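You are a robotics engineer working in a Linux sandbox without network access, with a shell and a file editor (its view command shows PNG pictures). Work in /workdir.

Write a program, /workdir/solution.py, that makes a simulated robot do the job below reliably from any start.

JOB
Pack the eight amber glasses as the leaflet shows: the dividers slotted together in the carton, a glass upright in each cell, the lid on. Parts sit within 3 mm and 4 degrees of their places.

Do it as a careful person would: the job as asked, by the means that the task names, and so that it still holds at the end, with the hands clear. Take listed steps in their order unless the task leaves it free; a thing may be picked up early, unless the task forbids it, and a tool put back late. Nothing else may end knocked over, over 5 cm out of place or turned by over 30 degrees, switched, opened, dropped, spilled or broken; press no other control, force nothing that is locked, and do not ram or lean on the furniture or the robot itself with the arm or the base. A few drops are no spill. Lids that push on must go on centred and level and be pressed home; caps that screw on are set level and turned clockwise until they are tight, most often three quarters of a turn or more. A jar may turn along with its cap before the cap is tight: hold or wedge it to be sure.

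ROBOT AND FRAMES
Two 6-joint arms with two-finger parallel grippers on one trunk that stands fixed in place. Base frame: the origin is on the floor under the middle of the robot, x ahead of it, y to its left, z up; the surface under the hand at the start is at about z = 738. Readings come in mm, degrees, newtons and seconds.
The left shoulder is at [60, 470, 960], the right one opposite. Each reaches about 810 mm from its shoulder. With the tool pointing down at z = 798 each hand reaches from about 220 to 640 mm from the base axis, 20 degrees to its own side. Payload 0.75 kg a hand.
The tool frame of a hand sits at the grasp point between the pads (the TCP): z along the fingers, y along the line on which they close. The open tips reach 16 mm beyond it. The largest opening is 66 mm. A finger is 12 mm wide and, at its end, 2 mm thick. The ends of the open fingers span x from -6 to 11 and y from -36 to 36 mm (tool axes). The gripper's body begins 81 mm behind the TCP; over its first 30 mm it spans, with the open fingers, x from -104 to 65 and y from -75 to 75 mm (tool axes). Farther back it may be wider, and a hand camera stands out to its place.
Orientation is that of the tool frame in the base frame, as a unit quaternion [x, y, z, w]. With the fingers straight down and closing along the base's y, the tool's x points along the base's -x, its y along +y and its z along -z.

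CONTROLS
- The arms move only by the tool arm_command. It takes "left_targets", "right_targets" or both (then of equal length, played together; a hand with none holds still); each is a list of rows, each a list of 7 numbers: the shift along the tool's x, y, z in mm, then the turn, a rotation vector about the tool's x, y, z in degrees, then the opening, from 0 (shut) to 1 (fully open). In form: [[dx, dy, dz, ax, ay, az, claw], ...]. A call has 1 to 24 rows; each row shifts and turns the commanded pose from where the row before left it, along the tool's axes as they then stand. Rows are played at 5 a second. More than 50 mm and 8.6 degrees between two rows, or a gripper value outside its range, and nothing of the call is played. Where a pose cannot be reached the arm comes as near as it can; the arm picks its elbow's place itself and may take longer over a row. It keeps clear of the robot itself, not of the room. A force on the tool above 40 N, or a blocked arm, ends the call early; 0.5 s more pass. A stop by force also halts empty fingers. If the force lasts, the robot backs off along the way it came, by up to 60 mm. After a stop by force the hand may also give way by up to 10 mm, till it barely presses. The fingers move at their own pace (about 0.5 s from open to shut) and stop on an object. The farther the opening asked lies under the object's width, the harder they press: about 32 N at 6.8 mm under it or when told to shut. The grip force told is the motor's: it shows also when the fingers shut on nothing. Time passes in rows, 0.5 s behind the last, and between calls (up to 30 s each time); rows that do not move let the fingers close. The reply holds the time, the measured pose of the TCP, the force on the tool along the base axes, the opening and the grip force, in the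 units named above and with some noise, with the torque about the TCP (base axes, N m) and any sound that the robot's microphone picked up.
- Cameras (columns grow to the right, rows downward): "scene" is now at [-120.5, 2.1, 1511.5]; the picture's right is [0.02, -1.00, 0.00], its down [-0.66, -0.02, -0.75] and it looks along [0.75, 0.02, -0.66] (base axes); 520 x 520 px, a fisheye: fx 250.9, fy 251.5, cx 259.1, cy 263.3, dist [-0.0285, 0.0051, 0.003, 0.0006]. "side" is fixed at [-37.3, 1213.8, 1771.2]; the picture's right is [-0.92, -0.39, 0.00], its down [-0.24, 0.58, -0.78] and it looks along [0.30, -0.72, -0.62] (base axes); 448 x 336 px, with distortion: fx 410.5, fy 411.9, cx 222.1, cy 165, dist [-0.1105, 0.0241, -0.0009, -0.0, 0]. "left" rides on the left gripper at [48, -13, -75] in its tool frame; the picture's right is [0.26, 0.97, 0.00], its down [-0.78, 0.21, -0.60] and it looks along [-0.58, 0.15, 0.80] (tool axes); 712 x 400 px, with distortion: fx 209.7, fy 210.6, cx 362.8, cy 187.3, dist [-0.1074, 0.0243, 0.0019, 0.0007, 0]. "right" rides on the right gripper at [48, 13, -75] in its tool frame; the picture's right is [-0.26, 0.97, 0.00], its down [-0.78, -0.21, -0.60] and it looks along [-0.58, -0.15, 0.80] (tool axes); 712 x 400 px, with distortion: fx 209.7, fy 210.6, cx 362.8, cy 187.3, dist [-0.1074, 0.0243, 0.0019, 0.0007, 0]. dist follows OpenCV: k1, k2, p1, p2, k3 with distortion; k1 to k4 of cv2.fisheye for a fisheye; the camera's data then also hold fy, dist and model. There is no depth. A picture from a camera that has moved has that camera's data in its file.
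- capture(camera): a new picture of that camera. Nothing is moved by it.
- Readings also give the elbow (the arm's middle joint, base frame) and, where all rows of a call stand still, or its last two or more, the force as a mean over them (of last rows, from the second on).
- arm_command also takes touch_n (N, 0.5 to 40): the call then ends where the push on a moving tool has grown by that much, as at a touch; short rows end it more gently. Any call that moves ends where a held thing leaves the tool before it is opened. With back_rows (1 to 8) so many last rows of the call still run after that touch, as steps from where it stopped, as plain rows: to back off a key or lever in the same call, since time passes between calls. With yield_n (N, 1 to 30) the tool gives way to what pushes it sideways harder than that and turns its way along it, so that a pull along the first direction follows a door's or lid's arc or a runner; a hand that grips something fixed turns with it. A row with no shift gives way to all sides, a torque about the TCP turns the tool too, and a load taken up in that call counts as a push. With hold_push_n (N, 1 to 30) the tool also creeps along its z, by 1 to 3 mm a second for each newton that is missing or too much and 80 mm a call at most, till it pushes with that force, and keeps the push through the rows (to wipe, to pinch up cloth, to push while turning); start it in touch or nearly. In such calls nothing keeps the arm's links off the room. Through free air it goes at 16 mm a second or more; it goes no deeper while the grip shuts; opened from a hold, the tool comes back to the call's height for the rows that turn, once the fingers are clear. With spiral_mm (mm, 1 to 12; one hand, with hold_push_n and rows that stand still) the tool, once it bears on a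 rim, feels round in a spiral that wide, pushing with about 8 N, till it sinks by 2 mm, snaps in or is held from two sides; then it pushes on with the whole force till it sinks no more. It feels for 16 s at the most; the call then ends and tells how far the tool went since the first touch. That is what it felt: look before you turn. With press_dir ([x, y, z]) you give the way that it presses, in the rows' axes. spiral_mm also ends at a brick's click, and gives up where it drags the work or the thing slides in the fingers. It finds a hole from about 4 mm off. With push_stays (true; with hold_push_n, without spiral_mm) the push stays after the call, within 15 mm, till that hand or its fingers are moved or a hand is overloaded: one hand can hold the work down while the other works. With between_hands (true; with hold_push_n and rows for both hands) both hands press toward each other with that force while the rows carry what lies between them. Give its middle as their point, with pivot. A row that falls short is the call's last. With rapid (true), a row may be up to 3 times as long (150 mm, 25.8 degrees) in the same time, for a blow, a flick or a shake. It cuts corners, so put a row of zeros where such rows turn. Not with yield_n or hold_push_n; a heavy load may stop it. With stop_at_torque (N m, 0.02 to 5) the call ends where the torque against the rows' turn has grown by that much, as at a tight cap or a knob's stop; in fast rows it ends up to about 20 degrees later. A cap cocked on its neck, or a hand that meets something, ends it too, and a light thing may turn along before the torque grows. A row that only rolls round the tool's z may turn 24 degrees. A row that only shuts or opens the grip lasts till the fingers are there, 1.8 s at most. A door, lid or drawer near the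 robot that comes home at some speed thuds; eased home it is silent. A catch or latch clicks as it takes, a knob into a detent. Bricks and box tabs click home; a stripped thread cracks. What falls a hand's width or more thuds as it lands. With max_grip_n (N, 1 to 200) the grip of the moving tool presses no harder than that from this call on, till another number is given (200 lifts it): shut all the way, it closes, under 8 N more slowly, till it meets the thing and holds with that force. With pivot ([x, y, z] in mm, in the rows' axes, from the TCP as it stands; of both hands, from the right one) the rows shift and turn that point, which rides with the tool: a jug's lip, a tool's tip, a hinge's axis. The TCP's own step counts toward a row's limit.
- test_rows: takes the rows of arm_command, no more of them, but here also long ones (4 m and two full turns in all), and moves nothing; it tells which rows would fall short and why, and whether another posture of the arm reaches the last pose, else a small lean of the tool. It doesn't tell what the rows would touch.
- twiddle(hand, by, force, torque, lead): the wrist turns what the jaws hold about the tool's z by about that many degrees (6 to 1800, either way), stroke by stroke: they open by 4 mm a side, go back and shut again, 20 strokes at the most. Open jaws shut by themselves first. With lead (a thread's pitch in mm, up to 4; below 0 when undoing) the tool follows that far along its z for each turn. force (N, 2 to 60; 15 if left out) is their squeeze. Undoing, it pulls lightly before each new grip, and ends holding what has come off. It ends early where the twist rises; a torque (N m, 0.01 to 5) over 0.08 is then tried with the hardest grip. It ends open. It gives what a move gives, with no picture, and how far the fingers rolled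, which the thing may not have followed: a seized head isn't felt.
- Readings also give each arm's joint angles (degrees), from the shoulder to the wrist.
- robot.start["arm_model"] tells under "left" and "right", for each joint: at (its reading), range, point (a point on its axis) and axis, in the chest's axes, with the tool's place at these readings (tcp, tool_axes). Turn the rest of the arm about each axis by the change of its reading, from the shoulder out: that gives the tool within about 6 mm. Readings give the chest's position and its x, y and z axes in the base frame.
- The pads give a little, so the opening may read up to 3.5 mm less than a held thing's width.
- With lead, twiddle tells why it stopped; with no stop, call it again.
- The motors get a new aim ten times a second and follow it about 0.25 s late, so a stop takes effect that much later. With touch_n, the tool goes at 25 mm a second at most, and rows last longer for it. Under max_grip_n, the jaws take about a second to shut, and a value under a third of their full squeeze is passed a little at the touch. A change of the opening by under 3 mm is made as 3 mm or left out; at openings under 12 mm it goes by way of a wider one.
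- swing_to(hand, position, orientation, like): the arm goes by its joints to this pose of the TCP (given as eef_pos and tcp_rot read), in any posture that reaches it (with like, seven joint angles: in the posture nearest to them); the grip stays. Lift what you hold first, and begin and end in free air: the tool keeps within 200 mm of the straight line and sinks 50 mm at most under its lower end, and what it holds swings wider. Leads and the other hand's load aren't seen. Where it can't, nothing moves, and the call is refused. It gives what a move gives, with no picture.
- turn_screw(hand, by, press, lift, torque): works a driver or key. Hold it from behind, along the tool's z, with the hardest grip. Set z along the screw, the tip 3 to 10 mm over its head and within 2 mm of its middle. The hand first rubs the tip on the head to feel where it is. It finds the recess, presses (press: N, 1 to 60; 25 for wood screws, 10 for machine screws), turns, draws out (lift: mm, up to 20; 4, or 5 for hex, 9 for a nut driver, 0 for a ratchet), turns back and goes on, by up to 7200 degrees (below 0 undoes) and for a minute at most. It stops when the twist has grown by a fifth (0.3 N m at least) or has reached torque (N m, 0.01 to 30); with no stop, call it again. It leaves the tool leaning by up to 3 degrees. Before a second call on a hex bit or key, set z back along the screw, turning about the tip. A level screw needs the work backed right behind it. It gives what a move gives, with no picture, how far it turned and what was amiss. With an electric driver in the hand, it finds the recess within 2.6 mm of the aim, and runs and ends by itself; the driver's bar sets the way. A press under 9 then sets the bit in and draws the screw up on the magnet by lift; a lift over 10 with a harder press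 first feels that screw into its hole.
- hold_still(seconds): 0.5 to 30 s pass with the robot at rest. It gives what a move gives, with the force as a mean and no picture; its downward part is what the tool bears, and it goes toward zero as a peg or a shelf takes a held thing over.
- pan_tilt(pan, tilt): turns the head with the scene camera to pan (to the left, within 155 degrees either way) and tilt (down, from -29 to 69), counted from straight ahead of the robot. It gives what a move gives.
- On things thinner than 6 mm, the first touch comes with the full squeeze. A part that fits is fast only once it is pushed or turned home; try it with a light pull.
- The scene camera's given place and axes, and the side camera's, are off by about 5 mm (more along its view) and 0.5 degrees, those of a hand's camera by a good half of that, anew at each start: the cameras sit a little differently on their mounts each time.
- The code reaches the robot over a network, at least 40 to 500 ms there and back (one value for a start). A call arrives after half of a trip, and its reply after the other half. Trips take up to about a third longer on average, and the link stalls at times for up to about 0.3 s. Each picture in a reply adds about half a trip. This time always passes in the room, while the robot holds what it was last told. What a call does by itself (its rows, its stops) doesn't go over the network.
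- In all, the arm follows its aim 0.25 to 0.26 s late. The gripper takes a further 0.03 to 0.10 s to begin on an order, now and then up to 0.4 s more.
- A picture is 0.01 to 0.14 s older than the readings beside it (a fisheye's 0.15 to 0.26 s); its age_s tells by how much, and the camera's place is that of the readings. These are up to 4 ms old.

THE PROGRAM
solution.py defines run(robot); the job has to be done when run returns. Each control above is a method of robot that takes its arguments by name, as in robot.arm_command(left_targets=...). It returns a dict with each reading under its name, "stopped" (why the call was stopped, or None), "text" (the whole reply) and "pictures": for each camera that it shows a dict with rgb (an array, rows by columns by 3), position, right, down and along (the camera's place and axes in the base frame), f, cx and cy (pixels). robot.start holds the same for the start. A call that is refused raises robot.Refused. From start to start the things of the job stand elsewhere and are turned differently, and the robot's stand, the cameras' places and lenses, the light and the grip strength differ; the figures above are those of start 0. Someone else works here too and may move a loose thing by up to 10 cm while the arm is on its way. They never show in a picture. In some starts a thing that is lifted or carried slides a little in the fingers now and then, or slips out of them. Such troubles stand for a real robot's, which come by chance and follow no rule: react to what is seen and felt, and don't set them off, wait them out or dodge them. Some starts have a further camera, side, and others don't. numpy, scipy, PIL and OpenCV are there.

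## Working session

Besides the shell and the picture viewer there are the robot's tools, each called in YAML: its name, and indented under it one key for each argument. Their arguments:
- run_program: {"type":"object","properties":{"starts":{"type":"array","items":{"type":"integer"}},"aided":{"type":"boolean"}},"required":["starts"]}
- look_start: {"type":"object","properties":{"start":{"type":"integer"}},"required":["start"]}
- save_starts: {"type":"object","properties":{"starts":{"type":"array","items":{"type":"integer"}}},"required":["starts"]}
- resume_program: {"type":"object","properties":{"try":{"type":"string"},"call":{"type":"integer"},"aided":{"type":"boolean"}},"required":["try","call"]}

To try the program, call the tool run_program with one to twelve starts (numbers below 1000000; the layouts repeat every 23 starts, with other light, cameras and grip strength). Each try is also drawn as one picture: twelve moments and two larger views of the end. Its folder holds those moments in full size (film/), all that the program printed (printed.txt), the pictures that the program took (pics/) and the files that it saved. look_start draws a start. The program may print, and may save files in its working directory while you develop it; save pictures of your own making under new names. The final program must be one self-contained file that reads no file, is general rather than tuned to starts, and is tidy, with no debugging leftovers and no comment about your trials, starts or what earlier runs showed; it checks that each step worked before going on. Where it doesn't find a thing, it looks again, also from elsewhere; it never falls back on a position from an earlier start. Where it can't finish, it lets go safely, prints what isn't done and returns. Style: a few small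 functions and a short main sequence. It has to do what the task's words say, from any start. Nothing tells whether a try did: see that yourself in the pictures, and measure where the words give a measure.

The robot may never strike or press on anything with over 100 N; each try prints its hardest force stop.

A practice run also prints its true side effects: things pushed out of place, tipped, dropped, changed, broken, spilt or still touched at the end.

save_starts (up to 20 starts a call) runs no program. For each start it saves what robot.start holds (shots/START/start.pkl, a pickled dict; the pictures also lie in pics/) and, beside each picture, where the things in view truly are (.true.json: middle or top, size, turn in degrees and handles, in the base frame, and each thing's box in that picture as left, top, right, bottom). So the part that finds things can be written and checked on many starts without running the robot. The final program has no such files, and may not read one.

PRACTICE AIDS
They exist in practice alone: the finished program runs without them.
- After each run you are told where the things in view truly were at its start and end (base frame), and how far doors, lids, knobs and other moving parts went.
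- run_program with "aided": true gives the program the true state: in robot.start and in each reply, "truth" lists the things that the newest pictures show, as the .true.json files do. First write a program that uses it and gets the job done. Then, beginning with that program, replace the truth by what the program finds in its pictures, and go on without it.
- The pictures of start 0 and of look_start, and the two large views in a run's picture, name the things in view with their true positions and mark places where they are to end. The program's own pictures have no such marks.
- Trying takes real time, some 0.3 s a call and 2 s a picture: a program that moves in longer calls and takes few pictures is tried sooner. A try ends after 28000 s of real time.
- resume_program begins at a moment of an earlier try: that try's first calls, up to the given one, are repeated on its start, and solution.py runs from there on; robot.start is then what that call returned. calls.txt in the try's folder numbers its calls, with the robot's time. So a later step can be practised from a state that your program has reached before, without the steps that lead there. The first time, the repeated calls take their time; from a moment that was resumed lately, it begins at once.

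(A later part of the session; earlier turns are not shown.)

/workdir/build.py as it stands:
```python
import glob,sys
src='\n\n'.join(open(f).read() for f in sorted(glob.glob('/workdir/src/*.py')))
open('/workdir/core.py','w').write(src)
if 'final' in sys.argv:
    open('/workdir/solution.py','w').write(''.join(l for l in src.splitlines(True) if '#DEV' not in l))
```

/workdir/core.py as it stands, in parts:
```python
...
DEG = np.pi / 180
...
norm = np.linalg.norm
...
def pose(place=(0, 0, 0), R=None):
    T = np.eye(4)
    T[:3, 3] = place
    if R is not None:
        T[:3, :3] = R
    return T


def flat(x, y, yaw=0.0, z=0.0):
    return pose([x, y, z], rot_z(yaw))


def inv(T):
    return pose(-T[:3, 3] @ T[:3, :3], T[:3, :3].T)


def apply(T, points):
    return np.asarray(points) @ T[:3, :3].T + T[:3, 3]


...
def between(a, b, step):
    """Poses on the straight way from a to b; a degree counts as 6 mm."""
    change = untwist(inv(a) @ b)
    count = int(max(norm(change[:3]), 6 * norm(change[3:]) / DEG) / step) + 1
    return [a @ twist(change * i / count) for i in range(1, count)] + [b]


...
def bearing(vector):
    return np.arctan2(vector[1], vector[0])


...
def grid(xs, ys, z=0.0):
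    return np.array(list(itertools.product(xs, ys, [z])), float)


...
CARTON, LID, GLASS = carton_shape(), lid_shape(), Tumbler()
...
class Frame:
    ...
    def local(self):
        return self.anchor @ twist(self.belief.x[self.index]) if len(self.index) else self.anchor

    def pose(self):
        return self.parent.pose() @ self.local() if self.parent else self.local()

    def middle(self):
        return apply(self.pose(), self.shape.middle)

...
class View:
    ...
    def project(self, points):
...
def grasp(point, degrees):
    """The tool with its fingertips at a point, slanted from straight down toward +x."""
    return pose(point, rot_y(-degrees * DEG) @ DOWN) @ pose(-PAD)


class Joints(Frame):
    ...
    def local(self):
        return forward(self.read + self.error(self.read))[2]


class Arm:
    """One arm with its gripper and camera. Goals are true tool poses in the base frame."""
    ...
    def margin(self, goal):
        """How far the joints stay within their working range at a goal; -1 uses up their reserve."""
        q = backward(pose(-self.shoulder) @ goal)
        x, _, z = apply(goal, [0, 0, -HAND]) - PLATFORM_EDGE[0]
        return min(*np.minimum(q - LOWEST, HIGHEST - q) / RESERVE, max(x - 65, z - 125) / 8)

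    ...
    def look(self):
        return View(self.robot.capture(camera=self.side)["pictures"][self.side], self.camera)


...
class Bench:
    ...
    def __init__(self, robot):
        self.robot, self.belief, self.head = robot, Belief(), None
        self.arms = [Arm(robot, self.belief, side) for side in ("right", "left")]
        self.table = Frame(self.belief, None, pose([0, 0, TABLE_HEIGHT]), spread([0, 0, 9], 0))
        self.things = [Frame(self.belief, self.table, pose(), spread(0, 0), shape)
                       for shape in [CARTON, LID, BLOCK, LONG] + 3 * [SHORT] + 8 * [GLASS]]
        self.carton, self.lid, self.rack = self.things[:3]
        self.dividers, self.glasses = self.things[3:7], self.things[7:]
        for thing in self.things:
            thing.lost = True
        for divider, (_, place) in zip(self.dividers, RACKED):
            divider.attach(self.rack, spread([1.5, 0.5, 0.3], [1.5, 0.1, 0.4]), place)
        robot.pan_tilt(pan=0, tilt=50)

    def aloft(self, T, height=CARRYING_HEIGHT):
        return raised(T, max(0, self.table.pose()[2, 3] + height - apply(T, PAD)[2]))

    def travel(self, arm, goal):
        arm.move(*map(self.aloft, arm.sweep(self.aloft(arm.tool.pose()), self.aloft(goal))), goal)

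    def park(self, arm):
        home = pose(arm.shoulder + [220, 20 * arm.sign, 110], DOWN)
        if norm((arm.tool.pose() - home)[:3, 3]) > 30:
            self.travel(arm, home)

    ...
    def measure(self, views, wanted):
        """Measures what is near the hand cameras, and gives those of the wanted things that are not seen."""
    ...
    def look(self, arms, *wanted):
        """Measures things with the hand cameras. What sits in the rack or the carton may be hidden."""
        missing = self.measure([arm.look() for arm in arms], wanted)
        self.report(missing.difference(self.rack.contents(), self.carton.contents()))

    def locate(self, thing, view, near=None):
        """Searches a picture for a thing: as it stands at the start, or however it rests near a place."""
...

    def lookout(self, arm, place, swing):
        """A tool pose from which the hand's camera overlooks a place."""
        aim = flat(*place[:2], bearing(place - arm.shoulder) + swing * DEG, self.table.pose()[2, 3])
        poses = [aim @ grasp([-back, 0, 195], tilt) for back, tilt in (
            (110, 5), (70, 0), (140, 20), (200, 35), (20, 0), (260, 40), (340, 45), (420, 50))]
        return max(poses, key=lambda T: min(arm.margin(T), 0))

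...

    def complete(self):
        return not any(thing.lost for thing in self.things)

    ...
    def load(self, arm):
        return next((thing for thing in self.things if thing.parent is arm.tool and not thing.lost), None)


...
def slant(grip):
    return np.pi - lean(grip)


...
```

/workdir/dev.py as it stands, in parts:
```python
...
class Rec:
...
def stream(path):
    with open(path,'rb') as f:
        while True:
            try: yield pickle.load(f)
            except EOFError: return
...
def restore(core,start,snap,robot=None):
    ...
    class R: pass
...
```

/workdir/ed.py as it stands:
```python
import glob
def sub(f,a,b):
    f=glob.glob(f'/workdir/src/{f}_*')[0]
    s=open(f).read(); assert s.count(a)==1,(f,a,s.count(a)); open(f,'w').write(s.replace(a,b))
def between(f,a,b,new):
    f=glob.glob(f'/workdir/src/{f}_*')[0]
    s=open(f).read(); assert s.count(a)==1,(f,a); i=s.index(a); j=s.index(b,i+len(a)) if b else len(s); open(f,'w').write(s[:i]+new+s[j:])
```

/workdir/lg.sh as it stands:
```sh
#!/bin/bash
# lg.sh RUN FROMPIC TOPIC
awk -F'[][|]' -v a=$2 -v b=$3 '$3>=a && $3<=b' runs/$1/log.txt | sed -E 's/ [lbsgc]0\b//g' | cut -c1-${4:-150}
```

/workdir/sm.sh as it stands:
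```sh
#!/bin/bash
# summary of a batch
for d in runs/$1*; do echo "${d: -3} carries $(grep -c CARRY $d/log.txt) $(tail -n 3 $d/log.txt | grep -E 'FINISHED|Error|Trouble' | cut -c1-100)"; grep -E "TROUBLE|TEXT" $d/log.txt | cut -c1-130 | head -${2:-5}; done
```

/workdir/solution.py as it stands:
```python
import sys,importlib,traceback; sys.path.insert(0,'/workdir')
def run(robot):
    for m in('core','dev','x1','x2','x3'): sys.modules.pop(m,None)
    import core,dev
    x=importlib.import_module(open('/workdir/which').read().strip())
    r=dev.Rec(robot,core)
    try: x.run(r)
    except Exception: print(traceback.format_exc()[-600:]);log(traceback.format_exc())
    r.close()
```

```bash
cd /workdir && export OPENBLAS_NUM_THREADS=1 && cat > /tmp/e.py <<'E'
from ed import *
between('f','    def lookout(self','    def complete(self','''    def lookout(self, arm, place, swing, steep=False):
        """A tool pose from which the hand's camera overlooks a place."""
        aim = flat(*place[:2], bearing(place - arm.shoulder) + swing * DEG, self.table.pose()[2, 3])
        stands = [(110, 5), (70, 0), (140, 20), (200, 35), (20, 0), (260, 40), (340, 45), (420, 50)]
        poses = [aim @ grasp([-back, 0, 150], tilt) for back, tilt in steep * [(10, 0), (40, 15), (80, 30)]]
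        poses += [aim @ grasp([-back, 0, 195], tilt) for back, tilt in stands]
        return max(poses, key=lambda T: min(arm.margin(T), arm.margin(self.aloft(T)), 0))

    def peer(self, thing, place, steep):
        """Searches round one place with a hand camera, each time from another side; true if the thing is found."""
        arm, other = sorted(self.arms, key=lambda a: (bool(self.load(a)), norm(a.shoulder - place)))
        T, thing.lost = self.lookout(arm, place, next(self.sides), steep), True
        if arm.margin(T) > 0:
            self.park(other)
            self.travel(arm, T)
            view = arm.look()
            self.measure([view], [])
            self.locate(thing, view, place)
        return not thing.lost

    def search(self, thing, likely):
        """Looks for a thing at its likely places, then all over the table, and takes a second look at it."""
        places = sorted(grid([380, 620], [-450, -150, 100, 350]), key=lambda place: norm((place - likely[-1])[:2]))
        for place in likely + places:
            if self.peer(thing, place, False) and self.peer(thing, thing.middle(), thing.shape is GLASS):
                break

''')
sub('f','''        self.arms = [Arm(''','''        self.sides = itertools.cycle((15, 0, -15))
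        self.arms = [Arm(''')
E
python3 - < /tmp/e.py; python3 build.py; echo core > which; python3 - <<'E'
import core,dev,builtins
from core import *
d='runs/023_start209';st=next(dev.stream(d+'/calls.pkl'));builtins.log=print
for sn in dev.stream(d+'/snaps.pkl'):
    if sn[0]==19: b,v=dev.restore(core,st,sn);break
for p in grid([260,350,450,550,650,750],[0,200,400]):
    a=b.arms[1];T=b.lookout(a,p,15,True);c=T@a.camera.local();q=apply(inv(c),p+[0,0,760])
    print(p[:2],round(a.margin(T),1),round(slant(T)/DEG),v.project(q).round(),round(norm(q)),round(np.degrees(np.arctan2(norm((c[:3,3]-p)[:2]),c[2,3]-760))))
E
```

```text
[260.   0.] 5.3 0 [360. 101.] 219 14
[260. 200.] 5.4 0 [360. 101.] 219 14
[260. 400.] 2.1 0 [360. 101.] 219 14
[350.   0.] 4.3 0 [360. 101.] 219 14
[350. 200.] 5.9 0 [360. 101.] 219 14
[350. 400.] 5.2 0 [360. 101.] 219 14
[450.   0.] 5.9 15 [361.  95.] 224 28
[450. 200.] 5.9 0 [360. 101.] 219 14
[450. 400.] 5.9 0 [360. 101.] 219 14
[550.   0.] 3.5 30 [361.  91.] 240 41
[550. 200.] 4.1 0 [360. 101.] 219 14
[550. 400.] 5.6 0 [360. 101.] 219 14
[650.   0.] 1.9 30 [361.  91.] 240 41
[650. 200.] 3.8 15 [361.  95.] 224 28
[650. 400.] 5.6 15 [361.  95.] 224 28
[750.   0.] 4.3 35 [352. 114.] 357 52
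[750. 200.] 3.8 30 [361.  91.] 240 41
[750. 400.] 3.8 30 [361.  91.] 240 41
```

run_program:
  starts: [219,220,221,222,223,224,225,226,227,228,229,230]
  aided: true

```text
start 219: the program ran to its end; ended at 569 s after 252 calls; force stops 0; side effects: cell glass6 is still touched; picture: runs/024_start219/film.png
truly, at the start (base frame, mm): glassware carton middle [508.0, -178.0, 761.0], turned -174.0 degrees; long divider middle [449.0, -429.0, 765.0], turned 6.0 degrees; short divider middle [439.0, -333.0, 765.0], turned 6.0 degrees; short divider middle [442.0, -365.0, 765.0], turned 6.0 degrees; short divider middle [446.0, -397.0, 765.0], turned 6.0 degrees; amber glass middle [566.0, 193.0, 771.0], turned 28.0 degrees; amber glass middle [345.0, 300.0, 771.0], turned -151.0 degrees; amber glass middle [508.0, 284.0, 771.0], turned -171.0 degrees; amber glass middle [714.0, 161.0, 771.0], turned 165.0 degrees; amber glass middle [490.0, 113.0, 771.0], turned -99.0 degrees; amber glass middle [296.0, 12.0, 771.0], turned 91.0 degrees; amber glass middle [442.0, 215.0, 771.0], turned 11.0 degrees; amber glass middle [368.0, -60.0, 771.0], turned 48.0 degrees; carton lid middle [530.0, -575.0, 776.0], turned 162.0 degrees; slotted block middle [444.0, -381.0, 742.0], turned 6.0 degrees; arrow block middle [415.0, 366.0, 760.0], turned -84.0 degrees
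truly, at the end (base frame, mm): glassware carton middle [293.0, -82.0, 761.0], turned -82.0 degrees; long divider middle [293.0, -81.0, 761.0], turned 99.0 degrees; short divider middle [293.0, -81.0, 761.0], turned 9.0 degrees; short divider middle [284.0, -21.0, 761.0], turned 9.0 degrees; short divider middle [302.0, -140.0, 761.0], turned 19.0 degrees; amber glass middle [566.0, 193.0, 771.0], turned 28.0 degrees; amber glass middle [345.0, 300.0, 771.0], turned -151.0 degrees; amber glass middle [508.0, 284.0, 771.0], turned -171.0 degrees; amber glass middle [714.0, 161.0, 771.0], turned 165.0 degrees; amber glass middle [490.0, 113.0, 771.0], turned -99.0 degrees; amber glass middle [193.0, 1.0, 772.0], turned 94.0 degrees; amber glass middle [442.0, 215.0, 771.0], turned 11.0 degrees; amber glass middle [347.0, 163.0, 771.0], turned 28.0 degrees; carton lid middle [530.0, -575.0, 776.0], turned 162.0 degrees; letter f block middle [413.0, 446.0, 760.0], turned -92.0 degrees; letter o block middle [411.0, 526.0, 760.0], turned -90.0 degrees
Trying again: the right arm was stopped: out of reach.
Trying again: the right arm was stopped: out of reach.
Trying again: a part is not in sight.
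Trying again: a part is not in sight.
Stopping: a part is not in sight.
Not done: the short dividers, the glasses, the lid.

start 220: the program ran to its end; ended at 1036 s after 488 calls; force stops 0; side effects: none; picture: runs/024_start220/film.png
truly, at the start (base frame, mm): glassware carton middle [492.0, 13.0, 768.0], turned -91.0 degrees; long divider middle [435.0, -274.0, 772.0], turned 14.0 degrees; short divider middle [412.0, -181.0, 772.0], turned 14.0 degrees; short divider middle [420.0, -212.0, 772.0], turned 14.0 degrees; short divider middle [428.0, -243.0, 772.0], turned 14.0 degrees; amber glass middle [652.0, -151.0, 779.0], turned -131.0 degrees; amber glass middle [612.0, 55.0, 779.0], turned 27.0 degrees; amber glass middle [375.0, 334.0, 779.0], turned -11.0 degrees; amber glass middle [335.0, 60.0, 779.0], turned 163.0 degrees; amber glass middle [434.0, 210.0, 779.0], turned -99.0 degrees; amber glass middle [584.0, 342.0, 779.0], turned 64.0 degrees; amber glass middle [486.0, 440.0, 779.0], turned 27.0 degrees; amber glass middle [292.0, 217.0, 779.0], turned -55.0 degrees; carton lid middle [527.0, -467.0, 783.0], turned 66.0 degrees; slotted block middle [424.0, -228.0, 749.0], turned 14.0 degrees; arrow block middle [450.0, 513.0, 767.0], turned -86.0 degrees
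truly, at the end (base frame, mm): glassware carton middle [394.0, -46.0, 768.0], turned -165.0 degrees; long divider middle [393.0, -46.0, 768.0], turned 15.0 degrees; short divider middle [393.0, -46.0, 768.0], turned 105.0 degrees; short divider middle [336.0, -62.0, 768.0], turned 105.0 degrees; short divider middle [451.0, -30.0, 768.0], turned 105.0 degrees; amber glass middle [374.0, -83.0, 783.0], turned -86.0 degrees; amber glass middle [489.0, -51.0, 783.0], turned 33.0 degrees; amber glass middle [356.0, -25.0, 783.0], turned -27.0 degrees; amber glass middle [315.0, -99.0, 783.0], turned 137.0 degrees; amber glass middle [473.0, 7.0, 783.0], turned -105.0 degrees; amber glass middle [429.0, -67.0, 783.0], turned 19.0 degrees; amber glass middle [414.0, -9.0, 783.0], turned -9.0 degrees; amber glass middle [298.0, -40.0, 783.0], turned -30.0 degrees; carton lid middle [394.0, -45.0, 811.0], turned 15.0 degrees; arrow block middle [450.0, 513.0, 767.0], turned -86.0 degrees; letter f block middle [451.0, 593.0, 767.0], turned -94.0 degrees
The glasses are packed.

start 221: the program ran to its end; ended at 1132 s after 546 calls; force stops 0; side effects: none; picture: runs/024_start221/film.png
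truly, at the start (base frame, mm): glassware carton middle [463.0, 36.0, 772.0], turned 91.0 degrees; long divider middle [633.0, -241.0, 776.0], turned 3.0 degrees; short divider middle [629.0, -145.0, 776.0], turned 3.0 degrees; short divider middle [630.0, -177.0, 776.0], turned 3.0 degrees; short divider middle [632.0, -209.0, 776.0], turned 3.0 degrees; amber glass middle [441.0, 261.0, 782.0], turned 138.0 degrees; amber glass middle [378.0, 421.0, 782.0], turned -154.0 degrees; amber glass middle [455.0, 376.0, 782.0], turned -69.0 degrees; amber glass middle [326.0, 95.0, 782.0], turned 153.0 degrees; amber glass middle [329.0, 196.0, 782.0], turned -84.0 degrees; amber glass middle [604.0, 221.0, 782.0], turned 129.0 degrees; amber glass middle [589.0, 351.0, 782.0], turned -120.0 degrees; amber glass middle [605.0, 145.0, 782.0], turned -80.0 degrees; carton lid middle [628.0, -368.0, 787.0], turned -12.0 degrees; slotted block middle [631.0, -193.0, 753.0], turned 3.0 degrees; arrow block middle [449.0, 523.0, 771.0], turned -88.0 degrees
truly, at the end (base frame, mm): glassware carton middle [309.0, -84.0, 772.0], turned 90.0 degrees; long divider middle [309.0, -84.0, 772.0], turned 90.0 degrees; short divider middle [309.0, -144.0, 772.0], turned 180.0 degrees; short divider middle [309.0, -24.0, 772.0], turned -179.0 degrees; short divider middle [309.0, -84.0, 772.0], turned 0.0 degrees; amber glass middle [280.0, -177.0, 786.0], turned 19.0 degrees; amber glass middle [279.0, 5.0, 786.0], turned 176.0 degrees; amber glass middle [279.0, -115.0, 786.0], turned -70.0 degrees; amber glass middle [337.0, 7.0, 786.0], turned 154.0 degrees; amber glass middle [279.0, -55.0, 786.0], turned -70.0 degrees; amber glass middle [339.0, -176.0, 786.0], turned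 139.0 degrees; amber glass middle [338.0, -55.0, 786.0], turned -159.0 degrees; amber glass middle [339.0, -114.0, 786.0], turned -110.0 degrees; carton lid middle [310.0, -83.0, 815.0], turned 90.0 degrees; arrow block middle [449.0, 523.0, 771.0], turned -88.0 degrees; letter f block middle [453.0, 603.0, 771.0], turned -96.0 degrees
Trying again: a part is not where it should be.
The glasses are packed.

start 222: the program ran to its end; ended at 1549 s after 666 calls; force stops 0; side effects: none; picture: runs/024_start222/film.png
truly, at the start (base frame, mm): glassware carton middle [530.0, -105.0, 761.0], turned 6.0 degrees; long divider middle [611.0, -363.0, 765.0], turned -8.0 degrees; short divider middle [625.0, -268.0, 765.0], turned -8.0 degrees; short divider middle [621.0, -300.0, 765.0], turned -8.0 degrees; short divider middle [616.0, -332.0, 765.0], turned -8.0 degrees; amber glass middle [323.0, -64.0, 771.0], turned -99.0 degrees; amber glass middle [574.0, 101.0, 771.0], turned 21.0 degrees; amber glass middle [451.0, 93.0, 771.0], turned -138.0 degrees; amber glass middle [478.0, 10.0, 771.0], turned 123.0 degrees; amber glass middle [458.0, 218.0, 771.0], turned 24.0 degrees; amber glass middle [596.0, 232.0, 771.0], turned 129.0 degrees; amber glass middle [303.0, 37.0, 771.0], turned 42.0 degrees; amber glass middle [357.0, 275.0, 771.0], turned 3.0 degrees; carton lid middle [545.0, -524.0, 776.0], turned -163.0 degrees; arrow block middle [405.0, 376.0, 760.0], turned -80.0 degrees; letter u block middle [515.0, 388.0, 760.0], turned -89.0 degrees
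truly, at the end (base frame, mm): glassware carton middle [316.0, -46.0, 761.0], turned 90.0 degrees; long divider middle [316.0, -48.0, 761.0], turned 90.0 degrees; short divider middle [315.0, -108.0, 761.0], turned 0.0 degrees; short divider middle [316.0, 13.0, 761.0], turned 0.0 degrees; short divider middle [316.0, -47.0, 761.0], turned 0.0 degrees; amber glass middle [285.0, 44.0, 775.0], turned -70.0 degrees; amber glass middle [345.0, -136.0, 775.0], turned 0.0 degrees; amber glass middle [345.0, -15.0, 775.0], turned -158.0 degrees; amber glass middle [346.0, -76.0, 775.0], turned 113.0 degrees; amber glass middle [286.0, -136.0, 775.0], turned -56.0 degrees; amber glass middle [347.0, 44.0, 775.0], turned 89.0 degrees; amber glass middle [287.0, -76.0, 775.0], turned 84.0 degrees; amber glass middle [285.0, -16.0, 775.0], turned -17.0 degrees; carton lid middle [317.0, -45.0, 804.0], turned -90.0 degrees; letter f block middle [397.0, 456.0, 760.0], turned -87.0 degrees; letter o block middle [389.0, 535.0, 760.0], turned -86.0 degrees
The glasses are packed.

start 223: the program ran to its end; ended at 1202 s after 485 calls; force stops 0; side effects: none; picture: runs/024_start223/film.png
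truly, at the start (base frame, mm): glassware carton middle [426.0, 14.0, 770.0], turned 8.0 degrees; long divider middle [612.0, -297.0, 774.0], turned 9.0 degrees; short divider middle [596.0, -203.0, 774.0], turned 9.0 degrees; short divider middle [602.0, -234.0, 774.0], turned 9.0 degrees; short divider middle [607.0, -266.0, 774.0], turned 9.0 degrees; amber glass middle [714.0, -122.0, 781.0], turned 117.0 degrees; amber glass middle [453.0, 321.0, 781.0], turned 174.0 degrees; amber glass middle [325.0, 174.0, 781.0], turned 66.0 degrees; amber glass middle [526.0, 295.0, 781.0], turned 143.0 degrees; amber glass middle [629.0, 194.0, 781.0], turned -158.0 degrees; amber glass middle [651.0, 336.0, 781.0], turned -92.0 degrees; amber glass middle [609.0, -89.0, 781.0], turned 78.0 degrees; amber glass middle [320.0, 305.0, 781.0], turned -43.0 degrees; carton lid middle [469.0, -457.0, 785.0], turned 5.0 degrees; slotted block middle [604.0, -250.0, 751.0], turned 9.0 degrees; arrow block middle [423.0, 458.0, 769.0], turned -80.0 degrees
truly, at the end (base frame, mm): glassware carton middle [320.0, -59.0, 770.0], turned 90.0 degrees; long divider middle [319.0, -58.0, 770.0], turned 90.0 degrees; short divider middle [319.0, -118.0, 770.0], turned 1.0 degrees; short divider middle [319.0, 2.0, 770.0], turned 0.0 degrees; short divider middle [320.0, -59.0, 770.0], turned 0.0 degrees; amber glass middle [291.0, -149.0, 785.0], turned -103.0 degrees; amber glass middle [288.0, -90.0, 785.0], turned 144.0 degrees; amber glass middle [290.0, -30.0, 785.0], turned 66.0 degrees; amber glass middle [350.0, -29.0, 785.0], turned 113.0 degrees; amber glass middle [350.0, -150.0, 785.0], turned -168.0 degrees; amber glass middle [349.0, -90.0, 785.0], turned -132.0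 degrees; amber glass middle [349.0, 31.0, 785.0], turned 108.0 degrees; amber glass middle [289.0, 31.0, 785.0], turned -52.0 degrees; carton lid middle [320.0, -59.0, 813.0], turned 90.0 degrees; arrow block middle [423.0, 458.0, 769.0], turned -80.0 degrees; letter f block middle [415.0, 538.0, 769.0], turned -88.0 degrees
The glasses are packed.

start 224: the program ran to its end; ended at 1195 s after 573 calls; force stops 0; side effects: none; picture: runs/024_start224/film.png
truly, at the start (base frame, mm): glassware carton middle [507.0, 3.0, 767.0], turned -3.0 degrees; long divider middle [510.0, -258.0, 771.0], turned 2.0 degrees; short divider middle [506.0, -162.0, 771.0], turned 2.0 degrees; short divider middle [507.0, -194.0, 771.0], turned 2.0 degrees; short divider middle [509.0, -226.0, 771.0], turned 2.0 degrees; amber glass middle [657.0, 388.0, 778.0], turned 25.0 degrees; amber glass middle [594.0, 124.0, 778.0], turned 31.0 degrees; amber glass middle [297.0, 295.0, 778.0], turned 120.0 degrees; amber glass middle [440.0, 140.0, 778.0], turned 70.0 degrees; amber glass middle [684.0, 211.0, 778.0], turned -138.0 degrees; amber glass middle [507.0, 242.0, 778.0], turned -14.0 degrees; amber glass middle [530.0, 169.0, 778.0], turned 89.0 degrees; amber glass middle [341.0, 171.0, 778.0], turned -8.0 degrees; carton lid middle [539.0, -432.0, 782.0], turned -34.0 degrees; arrow block middle [472.0, 446.0, 766.0], turned -87.0 degrees; slotted block middle [508.0, -210.0, 748.0], turned 2.0 degrees
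truly, at the end (base frame, mm): glassware carton middle [312.0, -61.0, 767.0], turned -90.0 degrees; long divider middle [312.0, -60.0, 767.0], turned 90.0 degrees; short divider middle [312.0, -59.0, 767.0], turned 1.0 degrees; short divider middle [312.0, -120.0, 768.0], turned 0.0 degrees; short divider middle [312.0, 1.0, 767.0], turned 0.0 degrees; amber glass middle [341.0, -91.0, 782.0], turned -25.0 degrees; amber glass middle [282.0, -151.0, 782.0], turned -9.0 degrees; amber glass middle [281.0, 30.0, 782.0], turned 110.0 degrees; amber glass middle [341.0, -29.0, 782.0], turned 60.0 degrees; amber glass middle [341.0, -151.0, 782.0], turned -178.0 degrees; amber glass middle [281.0, -91.0, 782.0], turned -14.0 degrees; amber glass middle [341.0, 30.0, 782.0], turned 69.0 degrees; amber glass middle [281.0, -31.0, 782.0], turned -168.0 degrees; carton lid middle [311.0, -61.0, 810.0], turned 90.0 degrees; arrow block middle [472.0, 446.0, 766.0], turned -87.0 degrees; letter f block middle [475.0, 526.0, 766.0], turned -95.0 degrees
The glasses are packed.

start 225: the program ran to its end; ended at 1082 s after 481 calls; force stops 0; side effects: none; picture: runs/024_start225/film.png
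truly, at the start (base frame, mm): glassware carton middle [407.0, -84.0, 770.0], turned -163.0 degrees; long divider middle [535.0, -315.0, 774.0], turned -4.0 degrees; short divider middle [541.0, -220.0, 774.0], turned -4.0 degrees; short divider middle [539.0, -251.0, 774.0], turned -4.0 degrees; short divider middle [537.0, -283.0, 774.0], turned -4.0 degrees; amber glass middle [456.0, 187.0, 780.0], turned 95.0 degrees; amber glass middle [547.0, 234.0, 780.0], turned -155.0 degrees; amber glass middle [730.0, 305.0, 780.0], turned 91.0 degrees; amber glass middle [689.0, -73.0, 780.0], turned 135.0 degrees; amber glass middle [650.0, 307.0, 780.0], turned 99.0 degrees; amber glass middle [516.0, 390.0, 780.0], turned -163.0 degrees; amber glass middle [349.0, 296.0, 780.0], turned 94.0 degrees; amber glass middle [584.0, 91.0, 780.0], turned -160.0 degrees; carton lid middle [599.0, -496.0, 785.0], turned 174.0 degrees; slotted block middle [538.0, -267.0, 751.0], turned -4.0 degrees; arrow block middle [454.0, 459.0, 769.0], turned -84.0 degrees
truly, at the end (base frame, mm): glassware carton middle [408.0, -84.0, 770.0], turned -163.0 degrees; long divider middle [408.0, -84.0, 770.0], turned 17.0 degrees; short divider middle [351.0, -101.0, 770.0], turned 106.0 degrees; short divider middle [409.0, -84.0, 770.0], turned 107.0 degrees; short divider middle [466.0, -66.0, 770.0], turned 107.0 degrees; amber glass middle [428.0, -47.0, 784.0], turned 92.0 degrees; amber glass middle [484.0, -29.0, 784.0], turned -151.0 degrees; amber glass middle [444.0, -103.0, 784.0], turned 60.0 degrees; amber glass middle [502.0, -86.0, 784.0], turned 82.0 degrees; amber glass middle [331.0, -138.0, 784.0], turned 65.0 degrees; amber glass middle [370.0, -64.0, 784.0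], turned 164.0 degrees; amber glass middle [311.0, -80.0, 784.0], turned 147.0 degrees; amber glass middle [387.0, -122.0, 784.0], turned 166.0 degrees; carton lid middle [409.0, -83.0, 813.0], turned -163.0 degrees; arrow block middle [454.0, 459.0, 769.0], turned -84.0 degrees; letter f block middle [452.0, 539.0, 769.0], turned -92.0 degrees
Trying again: a part is not where it should be.
The glasses are packed.

start 226: the program ran to its end; ended at 1172 s after 508 calls; force stops 0; side effects: none; picture: runs/024_start226/film.png
truly, at the start (base frame, mm): glassware carton middle [489.0, -92.0, 773.0], turned -170.0 degrees; long divider middle [479.0, -329.0, 777.0], turned -13.0 degrees; short divider middle [500.0, -236.0, 777.0], turned -13.0 degrees; short divider middle [493.0, -267.0, 777.0], turned -13.0 degrees; short divider middle [486.0, -298.0, 777.0], turned -13.0 degrees; amber glass middle [755.0, 299.0, 783.0], turned -77.0 degrees; amber glass middle [454.0, 145.0, 783.0], turned -33.0 degrees; amber glass middle [380.0, 99.0, 783.0], turned -154.0 degrees; amber glass middle [391.0, 242.0, 783.0], turned 59.0 degrees; amber glass middle [618.0, 241.0, 783.0], turned -13.0 degrees; amber glass middle [311.0, 252.0, 783.0], turned -17.0 degrees; amber glass middle [534.0, 236.0, 783.0], turned 175.0 degrees; amber glass middle [529.0, 109.0, 783.0], turned 55.0 degrees; carton lid middle [667.0, -522.0, 788.0], turned 28.0 degrees; slotted block middle [489.0, -283.0, 754.0], turned -13.0 degrees; arrow block middle [462.0, 419.0, 772.0], turned -86.0 degrees
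truly, at the end (base frame, mm): glassware carton middle [315.0, -73.0, 773.0], turned -90.0 degrees; long divider middle [315.0, -73.0, 773.0], turned 89.0 degrees; short divider middle [316.0, -73.0, 773.0], turned 0.0 degrees; short divider middle [316.0, -13.0, 773.0], turned -1.0 degrees; short divider middle [315.0, -133.0, 773.0], turned 0.0 degrees; amber glass middle [345.0, -162.0, 787.0], turned -125.0 degrees; amber glass middle [285.0, -103.0, 787.0], turned -4.0 degrees; amber glass middle [285.0, -43.0, 787.0], turned -126.0 degrees; amber glass middle [346.0, 17.0, 787.0], turned 28.0 degrees; amber glass middle [345.0, -104.0, 787.0], turned -45.0 degrees; amber glass middle [285.0, 17.0, 787.0], turned -19.0 degrees; amber glass middle [285.0, -163.0, 787.0], turned -167.0 degrees; amber glass middle [345.0, -43.0, 787.0], turned 44.0 degrees; carton lid middle [316.0, -72.0, 816.0], turned 89.0 degrees; arrow block middle [462.0, 419.0, 772.0], turned -86.0 degrees; letter f block middle [462.0, 499.0, 772.0], turned -93.0 degrees
The glasses are packed.

start 227: the program ran to its end; ended at 1225 s after 498 calls; force stops 0; side effects: none; picture: runs/024_start227/film.png
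truly, at the start (base frame, mm): glassware carton middle [486.0, -33.0, 775.0], turned -85.0 degrees; long divider middle [585.0, -304.0, 779.0], turned -12.0 degrees; short divider middle [605.0, -210.0, 779.0], turned -12.0 degrees; short divider middle [598.0, -241.0, 779.0], turned -12.0 degrees; short divider middle [592.0, -272.0, 779.0], turned -12.0 degrees; amber glass middle [610.0, 19.0, 785.0], turned 106.0 degrees; amber glass middle [418.0, 267.0, 785.0], turned -6.0 degrees; amber glass middle [551.0, 168.0, 785.0], turned 163.0 degrees; amber glass middle [610.0, 244.0, 785.0], turned 100.0 degrees; amber glass middle [328.0, 46.0, 785.0], turned -141.0 degrees; amber glass middle [636.0, 385.0, 785.0], turned -26.0 degrees; amber glass middle [629.0, -80.0, 785.0], turned 140.0 degrees; amber glass middle [303.0, 137.0, 785.0], turned -19.0 degrees; carton lid middle [628.0, -493.0, 790.0], turned 26.0 degrees; slotted block middle [595.0, -257.0, 756.0], turned -12.0 degrees; arrow block middle [422.0, 483.0, 774.0], turned -84.0 degrees
truly, at the end (base frame, mm): glassware carton middle [379.0, -88.0, 775.0], turned -179.0 degrees; long divider middle [379.0, -87.0, 775.0], turned 1.0 degrees; short divider middle [379.0, -87.0, 775.0], turned 90.0 degrees; short divider middle [319.0, -88.0, 775.0], turned 91.0 degrees; short divider middle [439.0, -86.0, 775.0], turned 91.0 degrees; amber glass middle [469.0, -117.0, 789.0], turned 116.0 degrees; amber glass middle [288.0, -58.0, 789.0], turned -16.0 degrees; amber glass middle [288.0, -118.0, 789.0], turned 143.0 degrees; amber glass middle [409.0, -118.0, 789.0], turned 120.0 degrees; amber glass middle [409.0, -58.0, 789.0], turned -151.0 degrees; amber glass middle [349.0, -118.0, 789.0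], turned -75.0 degrees; amber glass middle [349.0, -56.0, 789.0], turned 60.0 degrees; amber glass middle [469.0, -57.0, 789.0], turned -40.0 degrees; carton lid middle [380.0, -87.0, 818.0], turned 0.0 degrees; arrow block middle [422.0, 483.0, 774.0], turned -84.0 degrees; letter f block middle [421.0, 563.0, 774.0], turned -92.0 degrees
The glasses are packed.

start 228: the program ran to its end; ended at 1505 s after 630 calls; force stops 0; side effects: none; picture: runs/024_start228/film.png
truly, at the start (base frame, mm): glassware carton middle [427.0, -26.0, 768.0], turned -24.0 degrees; long divider middle [612.0, -320.0, 772.0], turned 18.0 degrees; short divider middle [582.0, -228.0, 772.0], turned 18.0 degrees; short divider middle [592.0, -259.0, 772.0], turned 18.0 degrees; short divider middle [602.0, -289.0, 772.0], turned 18.0 degrees; amber glass middle [434.0, 318.0, 778.0], turned 22.0 degrees; amber glass middle [661.0, 196.0, 778.0], turned -85.0 degrees; amber glass middle [623.0, 271.0, 778.0], turned -107.0 degrees; amber glass middle [394.0, 162.0, 778.0], turned 139.0 degrees; amber glass middle [658.0, 351.0, 778.0], turned 22.0 degrees; amber glass middle [612.0, 84.0, 778.0], turned 64.0 degrees; amber glass middle [636.0, -114.0, 778.0], turned -76.0 degrees; amber glass middle [301.0, 174.0, 778.0], turned 57.0 degrees; carton lid middle [610.0, -477.0, 783.0], turned 175.0 degrees; arrow block middle [407.0, 461.0, 767.0], turned -79.0 degrees; slotted block middle [597.0, -274.0, 749.0], turned 18.0 degrees
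truly, at the end (base frame, mm): glassware carton middle [309.0, -61.0, 768.0], turned -91.0 degrees; long divider middle [309.0, -62.0, 768.0], turned 90.0 degrees; short divider middle [308.0, -121.0, 768.0], turned 0.0 degrees; short divider middle [309.0, -2.0, 768.0], turned -1.0 degrees; short divider middle [309.0, -61.0, 768.0], turned -1.0 degrees; amber glass middle [278.0, -31.0, 782.0], turned -168.0 degrees; amber glass middle [340.0, -91.0, 782.0], turned -95.0 degrees; amber glass middle [277.0, -151.0, 782.0], turned -157.0 degrees; amber glass middle [277.0, -91.0, 782.0], turned 37.0 degrees; amber glass middle [339.0, -31.0, 782.0], turned -8.0 degrees; amber glass middle [339.0, -151.0, 782.0], turned 34.0 degrees; amber glass middle [340.0, 28.0, 782.0], turned 3.0 degrees; amber glass middle [278.0, 30.0, 782.0], turned 57.0 degrees; carton lid middle [310.0, -60.0, 811.0], turned -91.0 degrees; arrow block middle [407.0, 461.0, 767.0], turned -79.0 degrees; letter f block middle [397.0, 540.0, 767.0], turned -86.0 degrees
Trying again: a part is not where it should be.
The glasses are packed.

start 229: the program ran to its end; ended at 1208 s after 518 calls; force stops 0; side effects: none; picture: runs/024_start229/film.png
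truly, at the start (base frame, mm): glassware carton middle [544.0, -145.0, 761.0], turned 88.0 degrees; long divider middle [575.0, -448.0, 765.0], turned 1.0 degrees; short divider middle [573.0, -352.0, 765.0], turned 1.0 degrees; short divider middle [573.0, -384.0, 765.0], turned 1.0 degrees; short divider middle [574.0, -416.0, 765.0], turned 1.0 degrees; amber glass middle [570.0, 41.0, 772.0], turned 132.0 degrees; amber glass middle [352.0, 41.0, 772.0], turned 91.0 degrees; amber glass middle [699.0, 108.0, 772.0], turned -148.0 degrees; amber glass middle [487.0, 54.0, 772.0], turned -74.0 degrees; amber glass middle [609.0, 237.0, 772.0], turned -103.0 degrees; amber glass middle [473.0, 191.0, 772.0], turned 8.0 degrees; amber glass middle [315.0, -139.0, 772.0], turned -61.0 degrees; amber glass middle [681.0, -194.0, 772.0], turned 174.0 degrees; carton lid middle [566.0, -569.0, 776.0], turned -8.0 degrees; arrow block middle [481.0, 326.0, 760.0], turned -87.0 degrees; slotted block middle [574.0, -400.0, 742.0], turned 1.0 degrees
truly, at the end (base frame, mm): glassware carton middle [379.0, -94.0, 761.0], turned -1.0 degrees; long divider middle [380.0, -94.0, 761.0], turned 0.0 degrees; short divider middle [380.0, -95.0, 761.0], turned 90.0 degrees; short divider middle [439.0, -95.0, 762.0], turned 90.0 degrees; short divider middle [320.0, -94.0, 761.0], turned 89.0 degrees; amber glass middle [408.0, -124.0, 776.0], turned 112.0 degrees; amber glass middle [410.0, -65.0, 776.0], turned 82.0 degrees; amber glass middle [469.0, -126.0, 776.0], turned -157.0 degrees; amber glass middle [287.0, -124.0, 776.0], turned -74.0 degrees; amber glass middle [348.0, -124.0, 776.0], turned -143.0 degrees; amber glass middle [349.0, -63.0, 776.0], turned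 -22.0 degrees; amber glass middle [288.0, -64.0, 776.0], turned -72.0 degrees; amber glass middle [470.0, -65.0, 776.0], turned -126.0 degrees; carton lid middle [380.0, -93.0, 804.0], turned -1.0 degrees; letter f block middle [482.0, 406.0, 760.0], turned -94.0 degrees; letter o block middle [484.0, 486.0, 760.0], turned -93.0 degrees
The glasses are packed.

start 230: the program ran to its end; ended at 1035 s after 503 calls; force stops 0; side effects: none; picture: runs/024_start230/film.png
truly, at the start (base frame, mm): glassware carton middle [524.0, -47.0, 778.0], turned 43.0 degrees; long divider middle [499.0, -314.0, 782.0], turned -7.0 degrees; short divider middle [510.0, -219.0, 782.0], turned -7.0 degrees; short divider middle [507.0, -251.0, 782.0], turned -7.0 degrees; short divider middle [503.0, -282.0, 782.0], turned -7.0 degrees; amber glass middle [485.0, 138.0, 788.0], turned 116.0 degrees; amber glass middle [330.0, 23.0, 788.0], turned -141.0 degrees; amber glass middle [607.0, 210.0, 788.0], turned -29.0 degrees; amber glass middle [745.0, 312.0, 788.0], turned 116.0 degrees; amber glass middle [626.0, 137.0, 788.0], turned -178.0 degrees; amber glass middle [489.0, 318.0, 788.0], turned -159.0 degrees; amber glass middle [398.0, 318.0, 788.0], turned 17.0 degrees; amber glass middle [635.0, 302.0, 788.0], turned -64.0 degrees; carton lid middle [499.0, -464.0, 793.0], turned -178.0 degrees; arrow block middle [446.0, 458.0, 777.0], turned -87.0 degrees; letter u block middle [556.0, 456.0, 777.0], turned -96.0 degrees
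truly, at the end (base frame, mm): glassware carton middle [379.0, -93.0, 778.0], turned 1.0 degrees; long divider middle [377.0, -93.0, 778.0], turned 0.0 degrees; short divider middle [378.0, -94.0, 778.0], turned 91.0 degrees; short divider middle [438.0, -93.0, 778.0], turned 91.0 degrees; short divider middle [317.0, -94.0, 778.0], turned 90.0 degrees; amber glass middle [408.0, -63.0, 792.0], turned 96.0 degrees; amber glass middle [289.0, -124.0, 792.0], turned -170.0 degrees; amber glass middle [349.0, -124.0, 792.0], turned -58.0 degrees; amber glass middle [468.0, -123.0, 792.0], turned 96.0 degrees; amber glass middle [408.0, -122.0, 792.0], turned -168.0 degrees; amber glass middle [348.0, -64.0, 792.0], turned 162.0 degrees; amber glass middle [286.0, -64.0, 792.0], turned -3.0 degrees; amber glass middle [469.0, -63.0, 792.0], turned -93.0 degrees; carton lid middle [379.0, -93.0, 821.0], turned -179.0 degrees; arrow block middle [446.0, 458.0, 777.0], turned -87.0 degrees; letter f block middle [447.0, 538.0, 777.0], turned -94.0 degrees
The glasses are packed.
```

```bash
cd /workdir && ls runs/024_start219 runs/024_start219/film | head -40; ./sm.sh 024; grep -E "CARRY|TROUBLE|TEXT|gone|locate|END" runs/024_start219/log.txt | tail -n +12 | cut -c1-190 | head -50
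```

```text
runs/024_start219:
calls.pkl
calls.txt
dbg
film
film.png
log.txt
pics
printed.txt
snaps.pkl
solution.py

runs/024_start219/film:
00_0s.png
01_30s.png
02_68s.png
03_88s.png
04_114s.png
05_146s.png
06_207s.png
07_260s.png
08_364s.png
09_451s.png
10_558s.png
11_569s.png
219 carries 7 [252|86] FINISHED ['the short dividers', 'the glasses', 'the lid']
[230|83] TEXT ['right hand out of reach, approached as far as the arm can: row 22 (row 22: joint 6 at its end (1 is at the shoulde
[230|83] TROUBLE the right arm was stopped: out of reach
[232|83] TEXT ['right hand out of reach, approached as far as the arm can: row 1 (row 1: joint 6 at its end (1 is at the shoulder)
[232|83] TROUBLE the right arm was stopped: out of reach
[240|84] TROUBLE a part is not in sight
220 carries 14 [488|185] FINISHED []
221 carries 16 [546|195] FINISHED []
[420|152] TROUBLE a part is not where it should be
222 carries 19 [666|220] FINISHED []
223 carries 14 [485|179] FINISHED []
224 carries 17 [573|206] FINISHED []
225 carries 14 [481|184] FINISHED []
[390|152] TROUBLE a part is not where it should be
226 carries 15 [508|190] FINISHED []
227 carries 14 [498|179] FINISHED []
228 carries 19 [630|224] FINISHED []
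[354|134] TROUBLE a part is not where it should be
229 carries 16 [518|192] FINISHED []
230 carries 16 [503|193] FINISHED []
[16|6] == CARRY glass left cost 1.3 slant 20 [379.8 -50.5] [350 175.]
[33|11] END [1.3 -2.9 0 0 0 .1] TRUE [1.3 -12.3 0] 0
[34|12] == CARRY carton right cost .8 slant 0 [517 -167.7] [375 -90.]
[52|17] END [1.3 -.7 0 0 0 0] TRUE [-9.9 1.2 0] 0
[54|19] == CARRY long right cost 1.3 slant 0 [461.3 -419.5] [375.8 -90.7]
[85|31] END [1 .7 -.1 .1 0 0] TRUE [1.7 1 0] 0
[97|36] == CARRY short right cost 2.6 slant 10 [448.1 -324.8] [375.1 -91.6]
[133|48] END [.7 -.3 -.2 0 0 .4] TRUE [-1.4 .3 0] 0
[134|49] == CARRY short right cost 2.6 slant 10 [452.7 -356.9] [405 -39.7]
[169|63] END [.9 -.5 .1 -.1 0 .7] TRUE [-.7 1.4 0] 0
[170|64] == CARRY short right cost 1.9 slant 10 [456.9 -388.6] [345 -143.1]
[209|78] END [1.6 -1.5 0 0 0 .5] TRUE [.9 2.2 0] 0
[210|79] == CARRY short right cost 2.8 slant 15 [347.4 -142.5] [345.3 -143.2]
[230|83] TEXT ['right hand out of reach, approached as far as the arm can: row 22 (row 22: joint 6 at its end (1 is at the shoulder); short by 5.0 mm and 2.0 degrees)'] None
[230|83] TROUBLE the right arm was stopped: out of reach
[232|83] TEXT ['right hand out of reach, approached as far as the arm can: row 1 (row 1: joint 6 at its end (1 is at the shoulder); short by 9.0 mm and 2.0 degrees)'] None
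[232|83] TROUBLE the right arm was stopped: out of reach
[240|84] gone carton [375.7 -91 731.5 -.1 .1 60]
[240|84] locate carton [1.45] [295.9 -78.7 731 0 0 96]
[240|84] TROUBLE a part is not in sight
[243|85] TROUBLE a part is not in sight
[246|86] TROUBLE a part is not in sight
```

```bash
cd /workdir && export OPENBLAS_NUM_THREADS=1; ./lg.sh 024_start219 64 84 170; python3 - <<'E'
import dev,numpy as np
for i,c in enumerate(dev.stream('runs/024_start219/calls.pkl')):
    if i==0: print({k:v['range'] for k,v in c['arm_model'].items() if k in('left','right')}); continue
    if 211<=i<=234 and c[0]=='arm_command':
        k,kw,r=c;s='right' if 'right_targets' in kw else 'left';R=np.array(kw[s+'_targets'])
        print(i,s,len(R),R[:,:6].sum(0).round(),r[s+'_eef_pos'],r[s+'_joint angles'],r[s+'_width'],r[s+'_ft_force'])
E
```

```text
[170|64] == CARRY short right cost 1.9 slant 10 [456.9 -388.6] [345 -143.1]
[174|65]  see c89 l85 block 60 e84,66 [-.2 0 0 0 0 0] short 31 e51,41 [-.2 .1 0 .1 0 .1]
[176|66]  see l78 block 63 e92,75 [-.1 0 0 0 0 0] short 37 e58,41 [-.1 .1 0 .1 0 0]
[178|66]  settle [2.1 -.6 -.6] [.3 .7 -1.1]
[178|66] at [-.1 .6 1.1 -.1 -.3 -.3]
[179|66] grip 2.9
[185|68]  see carton 69/71 e210,176,176 long 44/47 e153,107,111 [.1 0 0 0 0 0] short 36/65 e134,81,103 [-.6 .3 .3 -.3 .2 .1] s58 s46 s66
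[185|68] offset [.9 3.5 143.6 .4 .3 .3]
[191|68]  settle [.3 -1.2 .6] [.7 -.3 .4] [1 0 -0.] [0 -1.3 -.6] [-.6 .3 .3]
[193|70]  see carton 64/78 e209,175,175 long 47/45 e162,129,125 [0 0 0 0 0 -0.] short 40/62 e129,90,90 [-.4 0 -.5 .1 .5 -.1] s58 s41 s77
[193|70] offset [-.1 1.6 60.9 .7 -.2 0]
[194|70]  settle [.2 .2 -.1]
[196|72]  see carton 65/80 e213,179,179 long 51/44 e164,129,133 [0 0 0 0 0 -0.] short 38/67 e131,99,94 [0 0 -.3 0 0 0] s59 s43 s80
[196|72] offset [.2 -.3 60.6 0 -.3 -.2]
[199|74]  see carton 65/79 e212,178,178 long 59/42 e169,135,137 [0 0 0 0 0 -0.] short 40/57 e125,93,89 [-.4 0 0 0 .3 -.1] s67 s43 s77
[199|74] offset [-.8 .6 46.9 .2 .2 -.2]
[202|76]  see carton 64/69 e200,166,166 long 54/37 e158,136,129 [.1 .1 0 0 0 0] short 39/34 e99,67,65 [.1 0 .7 -.1 -.3 0] s65 s41 s61
[202|76] offset [.6 .6 15.7 -.1 .1 -.1]
[203|76]  settle [.7 .4 -1.1]
[204|76] down [1.5 -.7 -.4 -.2 0 0]
[209|78]  see c66 c64 l51 l34 short 49/46 e126,95,91 [0 2.3 0 0 0 .5] s64 s44 s84
[209|78] END [1.6 -1.5 0 0 0 .5] TRUE [.9 2.2 0] 0
[210|79] == CARRY short right cost 2.8 slant 15 [347.4 -142.5] [345.3 -143.2]
[215|80]  see carton 55 e92,75 l42 short 41 e62,39 [0 .4 0 .1 0 -.1] s64
[217|81]  see carton 75 e112,95 l31 short 58 e83,66 [0 -.2 0 0 0 .1] s47 s43
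[218|81]  settle [.1 .5 -.2]
[218|81] at [-.2 -.4 .2 .3 .1 -.2]
[219|81] grip 2.9
[223|83]  see carton 66/76 e210,177,176 long 29/35 e105,80,76 [.1 .2 0 0 0 -.1] short 33/23 e54,7,16 [-.6 .2 1.1 .7 -.2 -.2] s47 s38 s36
[223|83] offset [1.4 -.9 1 1.3 -.2 -179.9]
[230|83] TEXT ['right hand out of reach, approached as far as the arm can: row 22 (row 22: joint 6 at its end (1 is at the shoulder); short by 5.0 mm and 2.0 degrees)'] N
[230|83] TROUBLE the right arm was stopped: out of reach
[232|83] TEXT ['right hand out of reach, approached as far as the arm can: row 1 (row 1: joint 6 at its end (1 is at the shoulder); short by 9.0 mm and 2.0 degrees)'] Non
[232|83] TROUBLE the right arm was stopped: out of reach
[240|84] gone carton [375.7 -91 731.5 -.1 .1 60]
[240|84] locate carton [1.45] [295.9 -78.7 731 0 0 96]
[240|84] TROUBLE a part is not in sight
{'left': [[-175.0, 175.0], [-104.0, 70.0], [0.0, 0.0], [2.0, 178.0], [-175.0, 175.0], [-105.0, 126.0], [-175.0, 175.0]], 'right': [[-175.0, 175.0], [-104.0, 70.0], [0.0, 0.0], [2.0, 178.0], [-175.0, 175.0], [-105.0, 126.0], [-175.0, 175.0]]}
211 left 24 [ 301.  -19. -263.  -33.   24. -108.] [302.5, 421.1, 1072.4] [7.5, -21.5, 0.0, 109.5, 4.9, 91.6, -1.2] 65.6 [7.8, -1.4, 2.7]
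212 left 4 [26. 21. -0. -3.  0. -9.] [277.9, 444.7, 1071.8] [5.4, -26.3, 0.0, 113.2, 1.4, 93.3, 5.8] 65.6 [6.5, -1.6, 2.8]
213 right 24 [-27. -26. -28.  -6.  10. -94.] [360.4, -168.5, 930.0] [45.6, 20.4, 0.0, 87.3, -1.1, 78.2, -19.6] 65.9 [-6.4, -5.3, -0.6]
214 right 22 [ 19. -21.  -3.  -7. -10. -87.] [388.3, -181.3, 929.9] [36.3, 24.9, 0.0, 81.3, 11.0, 83.5, -117.7] 65.9 [-9.1, -6.2, -0.6]
216 right 8 [ -8.  -5. 121.  -0.  -1.  -1.] [357.1, -165.1, 818.6] [40.2, 31.5, 0.0, 93.7, 13.2, 64.0, -119.5] 22.4 [2.3, 2.1, 3.4]
218 right 12 [ 9. -1. 28.  0. -0.  0.] [357.1, -164.7, 788.6] [40.0, 34.9, 0.0, 94.5, 14.3, 59.7, -121.5] 22.4 [2.4, 1.5, 3.1]
219 right 2 [0. 0. 0. 0. 0. 0.] [356.7, -165.2, 788.2] [40.0, 34.9, 0.0, 94.5, 14.3, 59.9, -121.5] 2.9 [-5.7, -2.9, 3.2]
220 left 24 [-328.  -49.  214.   35.  -19.  107.] [448.8, 78.1, 958.3] [31.3, 37.9, 0.0, 62.4, 42.6, 79.7, -84.7] 65.6 [-12.7, 7.1, -0.8]
221 left 4 [-11.  13.  44.   2.  -4.  10.] [443.6, 37.0, 931.0] [34.1, 45.1, 0.0, 56.4, 47.0, 78.6, -94.3] 65.6 [-13.5, 8.4, 0.2]
224 right 24 [ -3.  -4.  -3.  -3.   0. -12.] [356.5, -164.9, 789.0] [40.7, 36.3, 0.0, 91.8, 12.3, 63.6, -130.4] 2.9 [-6.9, -7.3, 1.8]
225 right 24 [ -2.  -1.  -1.  -3.   0. -11.] [353.8, -163.5, 789.3] [42.0, 37.3, 0.0, 89.8, 9.8, 66.4, -139.6] 2.9 [-7.4, -5.7, 2.5]
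226 right 24 [ -2.  -1.  -1.  -3.   0. -11.] [352.3, -163.4, 789.8] [43.1, 38.2, 0.0, 88.1, 7.6, 68.8, -148.7] 2.9 [-2.9, -4.3, 1.2]
227 right 24 [ -1.  -2.  -1.  -3.   0. -11.] [349.5, -162.8, 790.7] [44.5, 38.7, 0.0, 87.0, 5.0, 70.6, -158.1] 2.9 [-4.7, -4.7, 1.9]
228 right 24 [ -1.  -2.  -1.  -3.   0. -11.] [348.9, -159.7, 791.0] [46.0, 39.4, 0.0, 85.6, 2.4, 72.0, -166.5] 3.2 [-1.8, -2.4, 2.4]
229 right 24 [ -1.  -2.  -1.  -3.   0. -11.] [350.7, -160.4, 791.3] [47.2, 39.8, 0.0, 84.9, -1.0, 72.7, -173.1] 4.8 [-0.9, -5.4, 4.1]
230 right 24 [ -4.  -3.   3.  -3.  -1. -11.] [349.5, -158.5, 792.1] [49.4, 39.7, 0.0, 85.0, -5.2, 72.7, -173.3] 6.4 [1.8, -6.2, 2.5]
231 right 2 [0. 0. 0. 0. 0. 0.] [336.0, -147.4, 791.7] [51.8, 39.8, 0.0, 85.0, -5.2, 72.8, -175.0] 21.8 [-2.4, -3.1, 1.8]
232 right 19 [ -39.   -3. -157.   -0.    3.   -3.] [323.6, -140.3, 794.1] [53.8, 39.5, 0.0, 85.1, -5.4, 73.6, -175.1] 21.8 [4.5, 6.0, -5.6]
233 right 19 [ -39.   15. -153.    0.    3.    1.] [320.9, -137.2, 950.1] [54.4, 25.4, 0.0, 76.9, -5.3, 93.2, -175.4] 21.4 [1.5, 0.9, -5.5]
234 left 2 [-1. -1. -2.  0.  0. -0.] [444.4, 36.3, 933.0] [34.1, 45.1, 0.0, 56.0, 47.0, 78.7, -94.3] 65.6 [-11.8, 7.8, -1.0]
```

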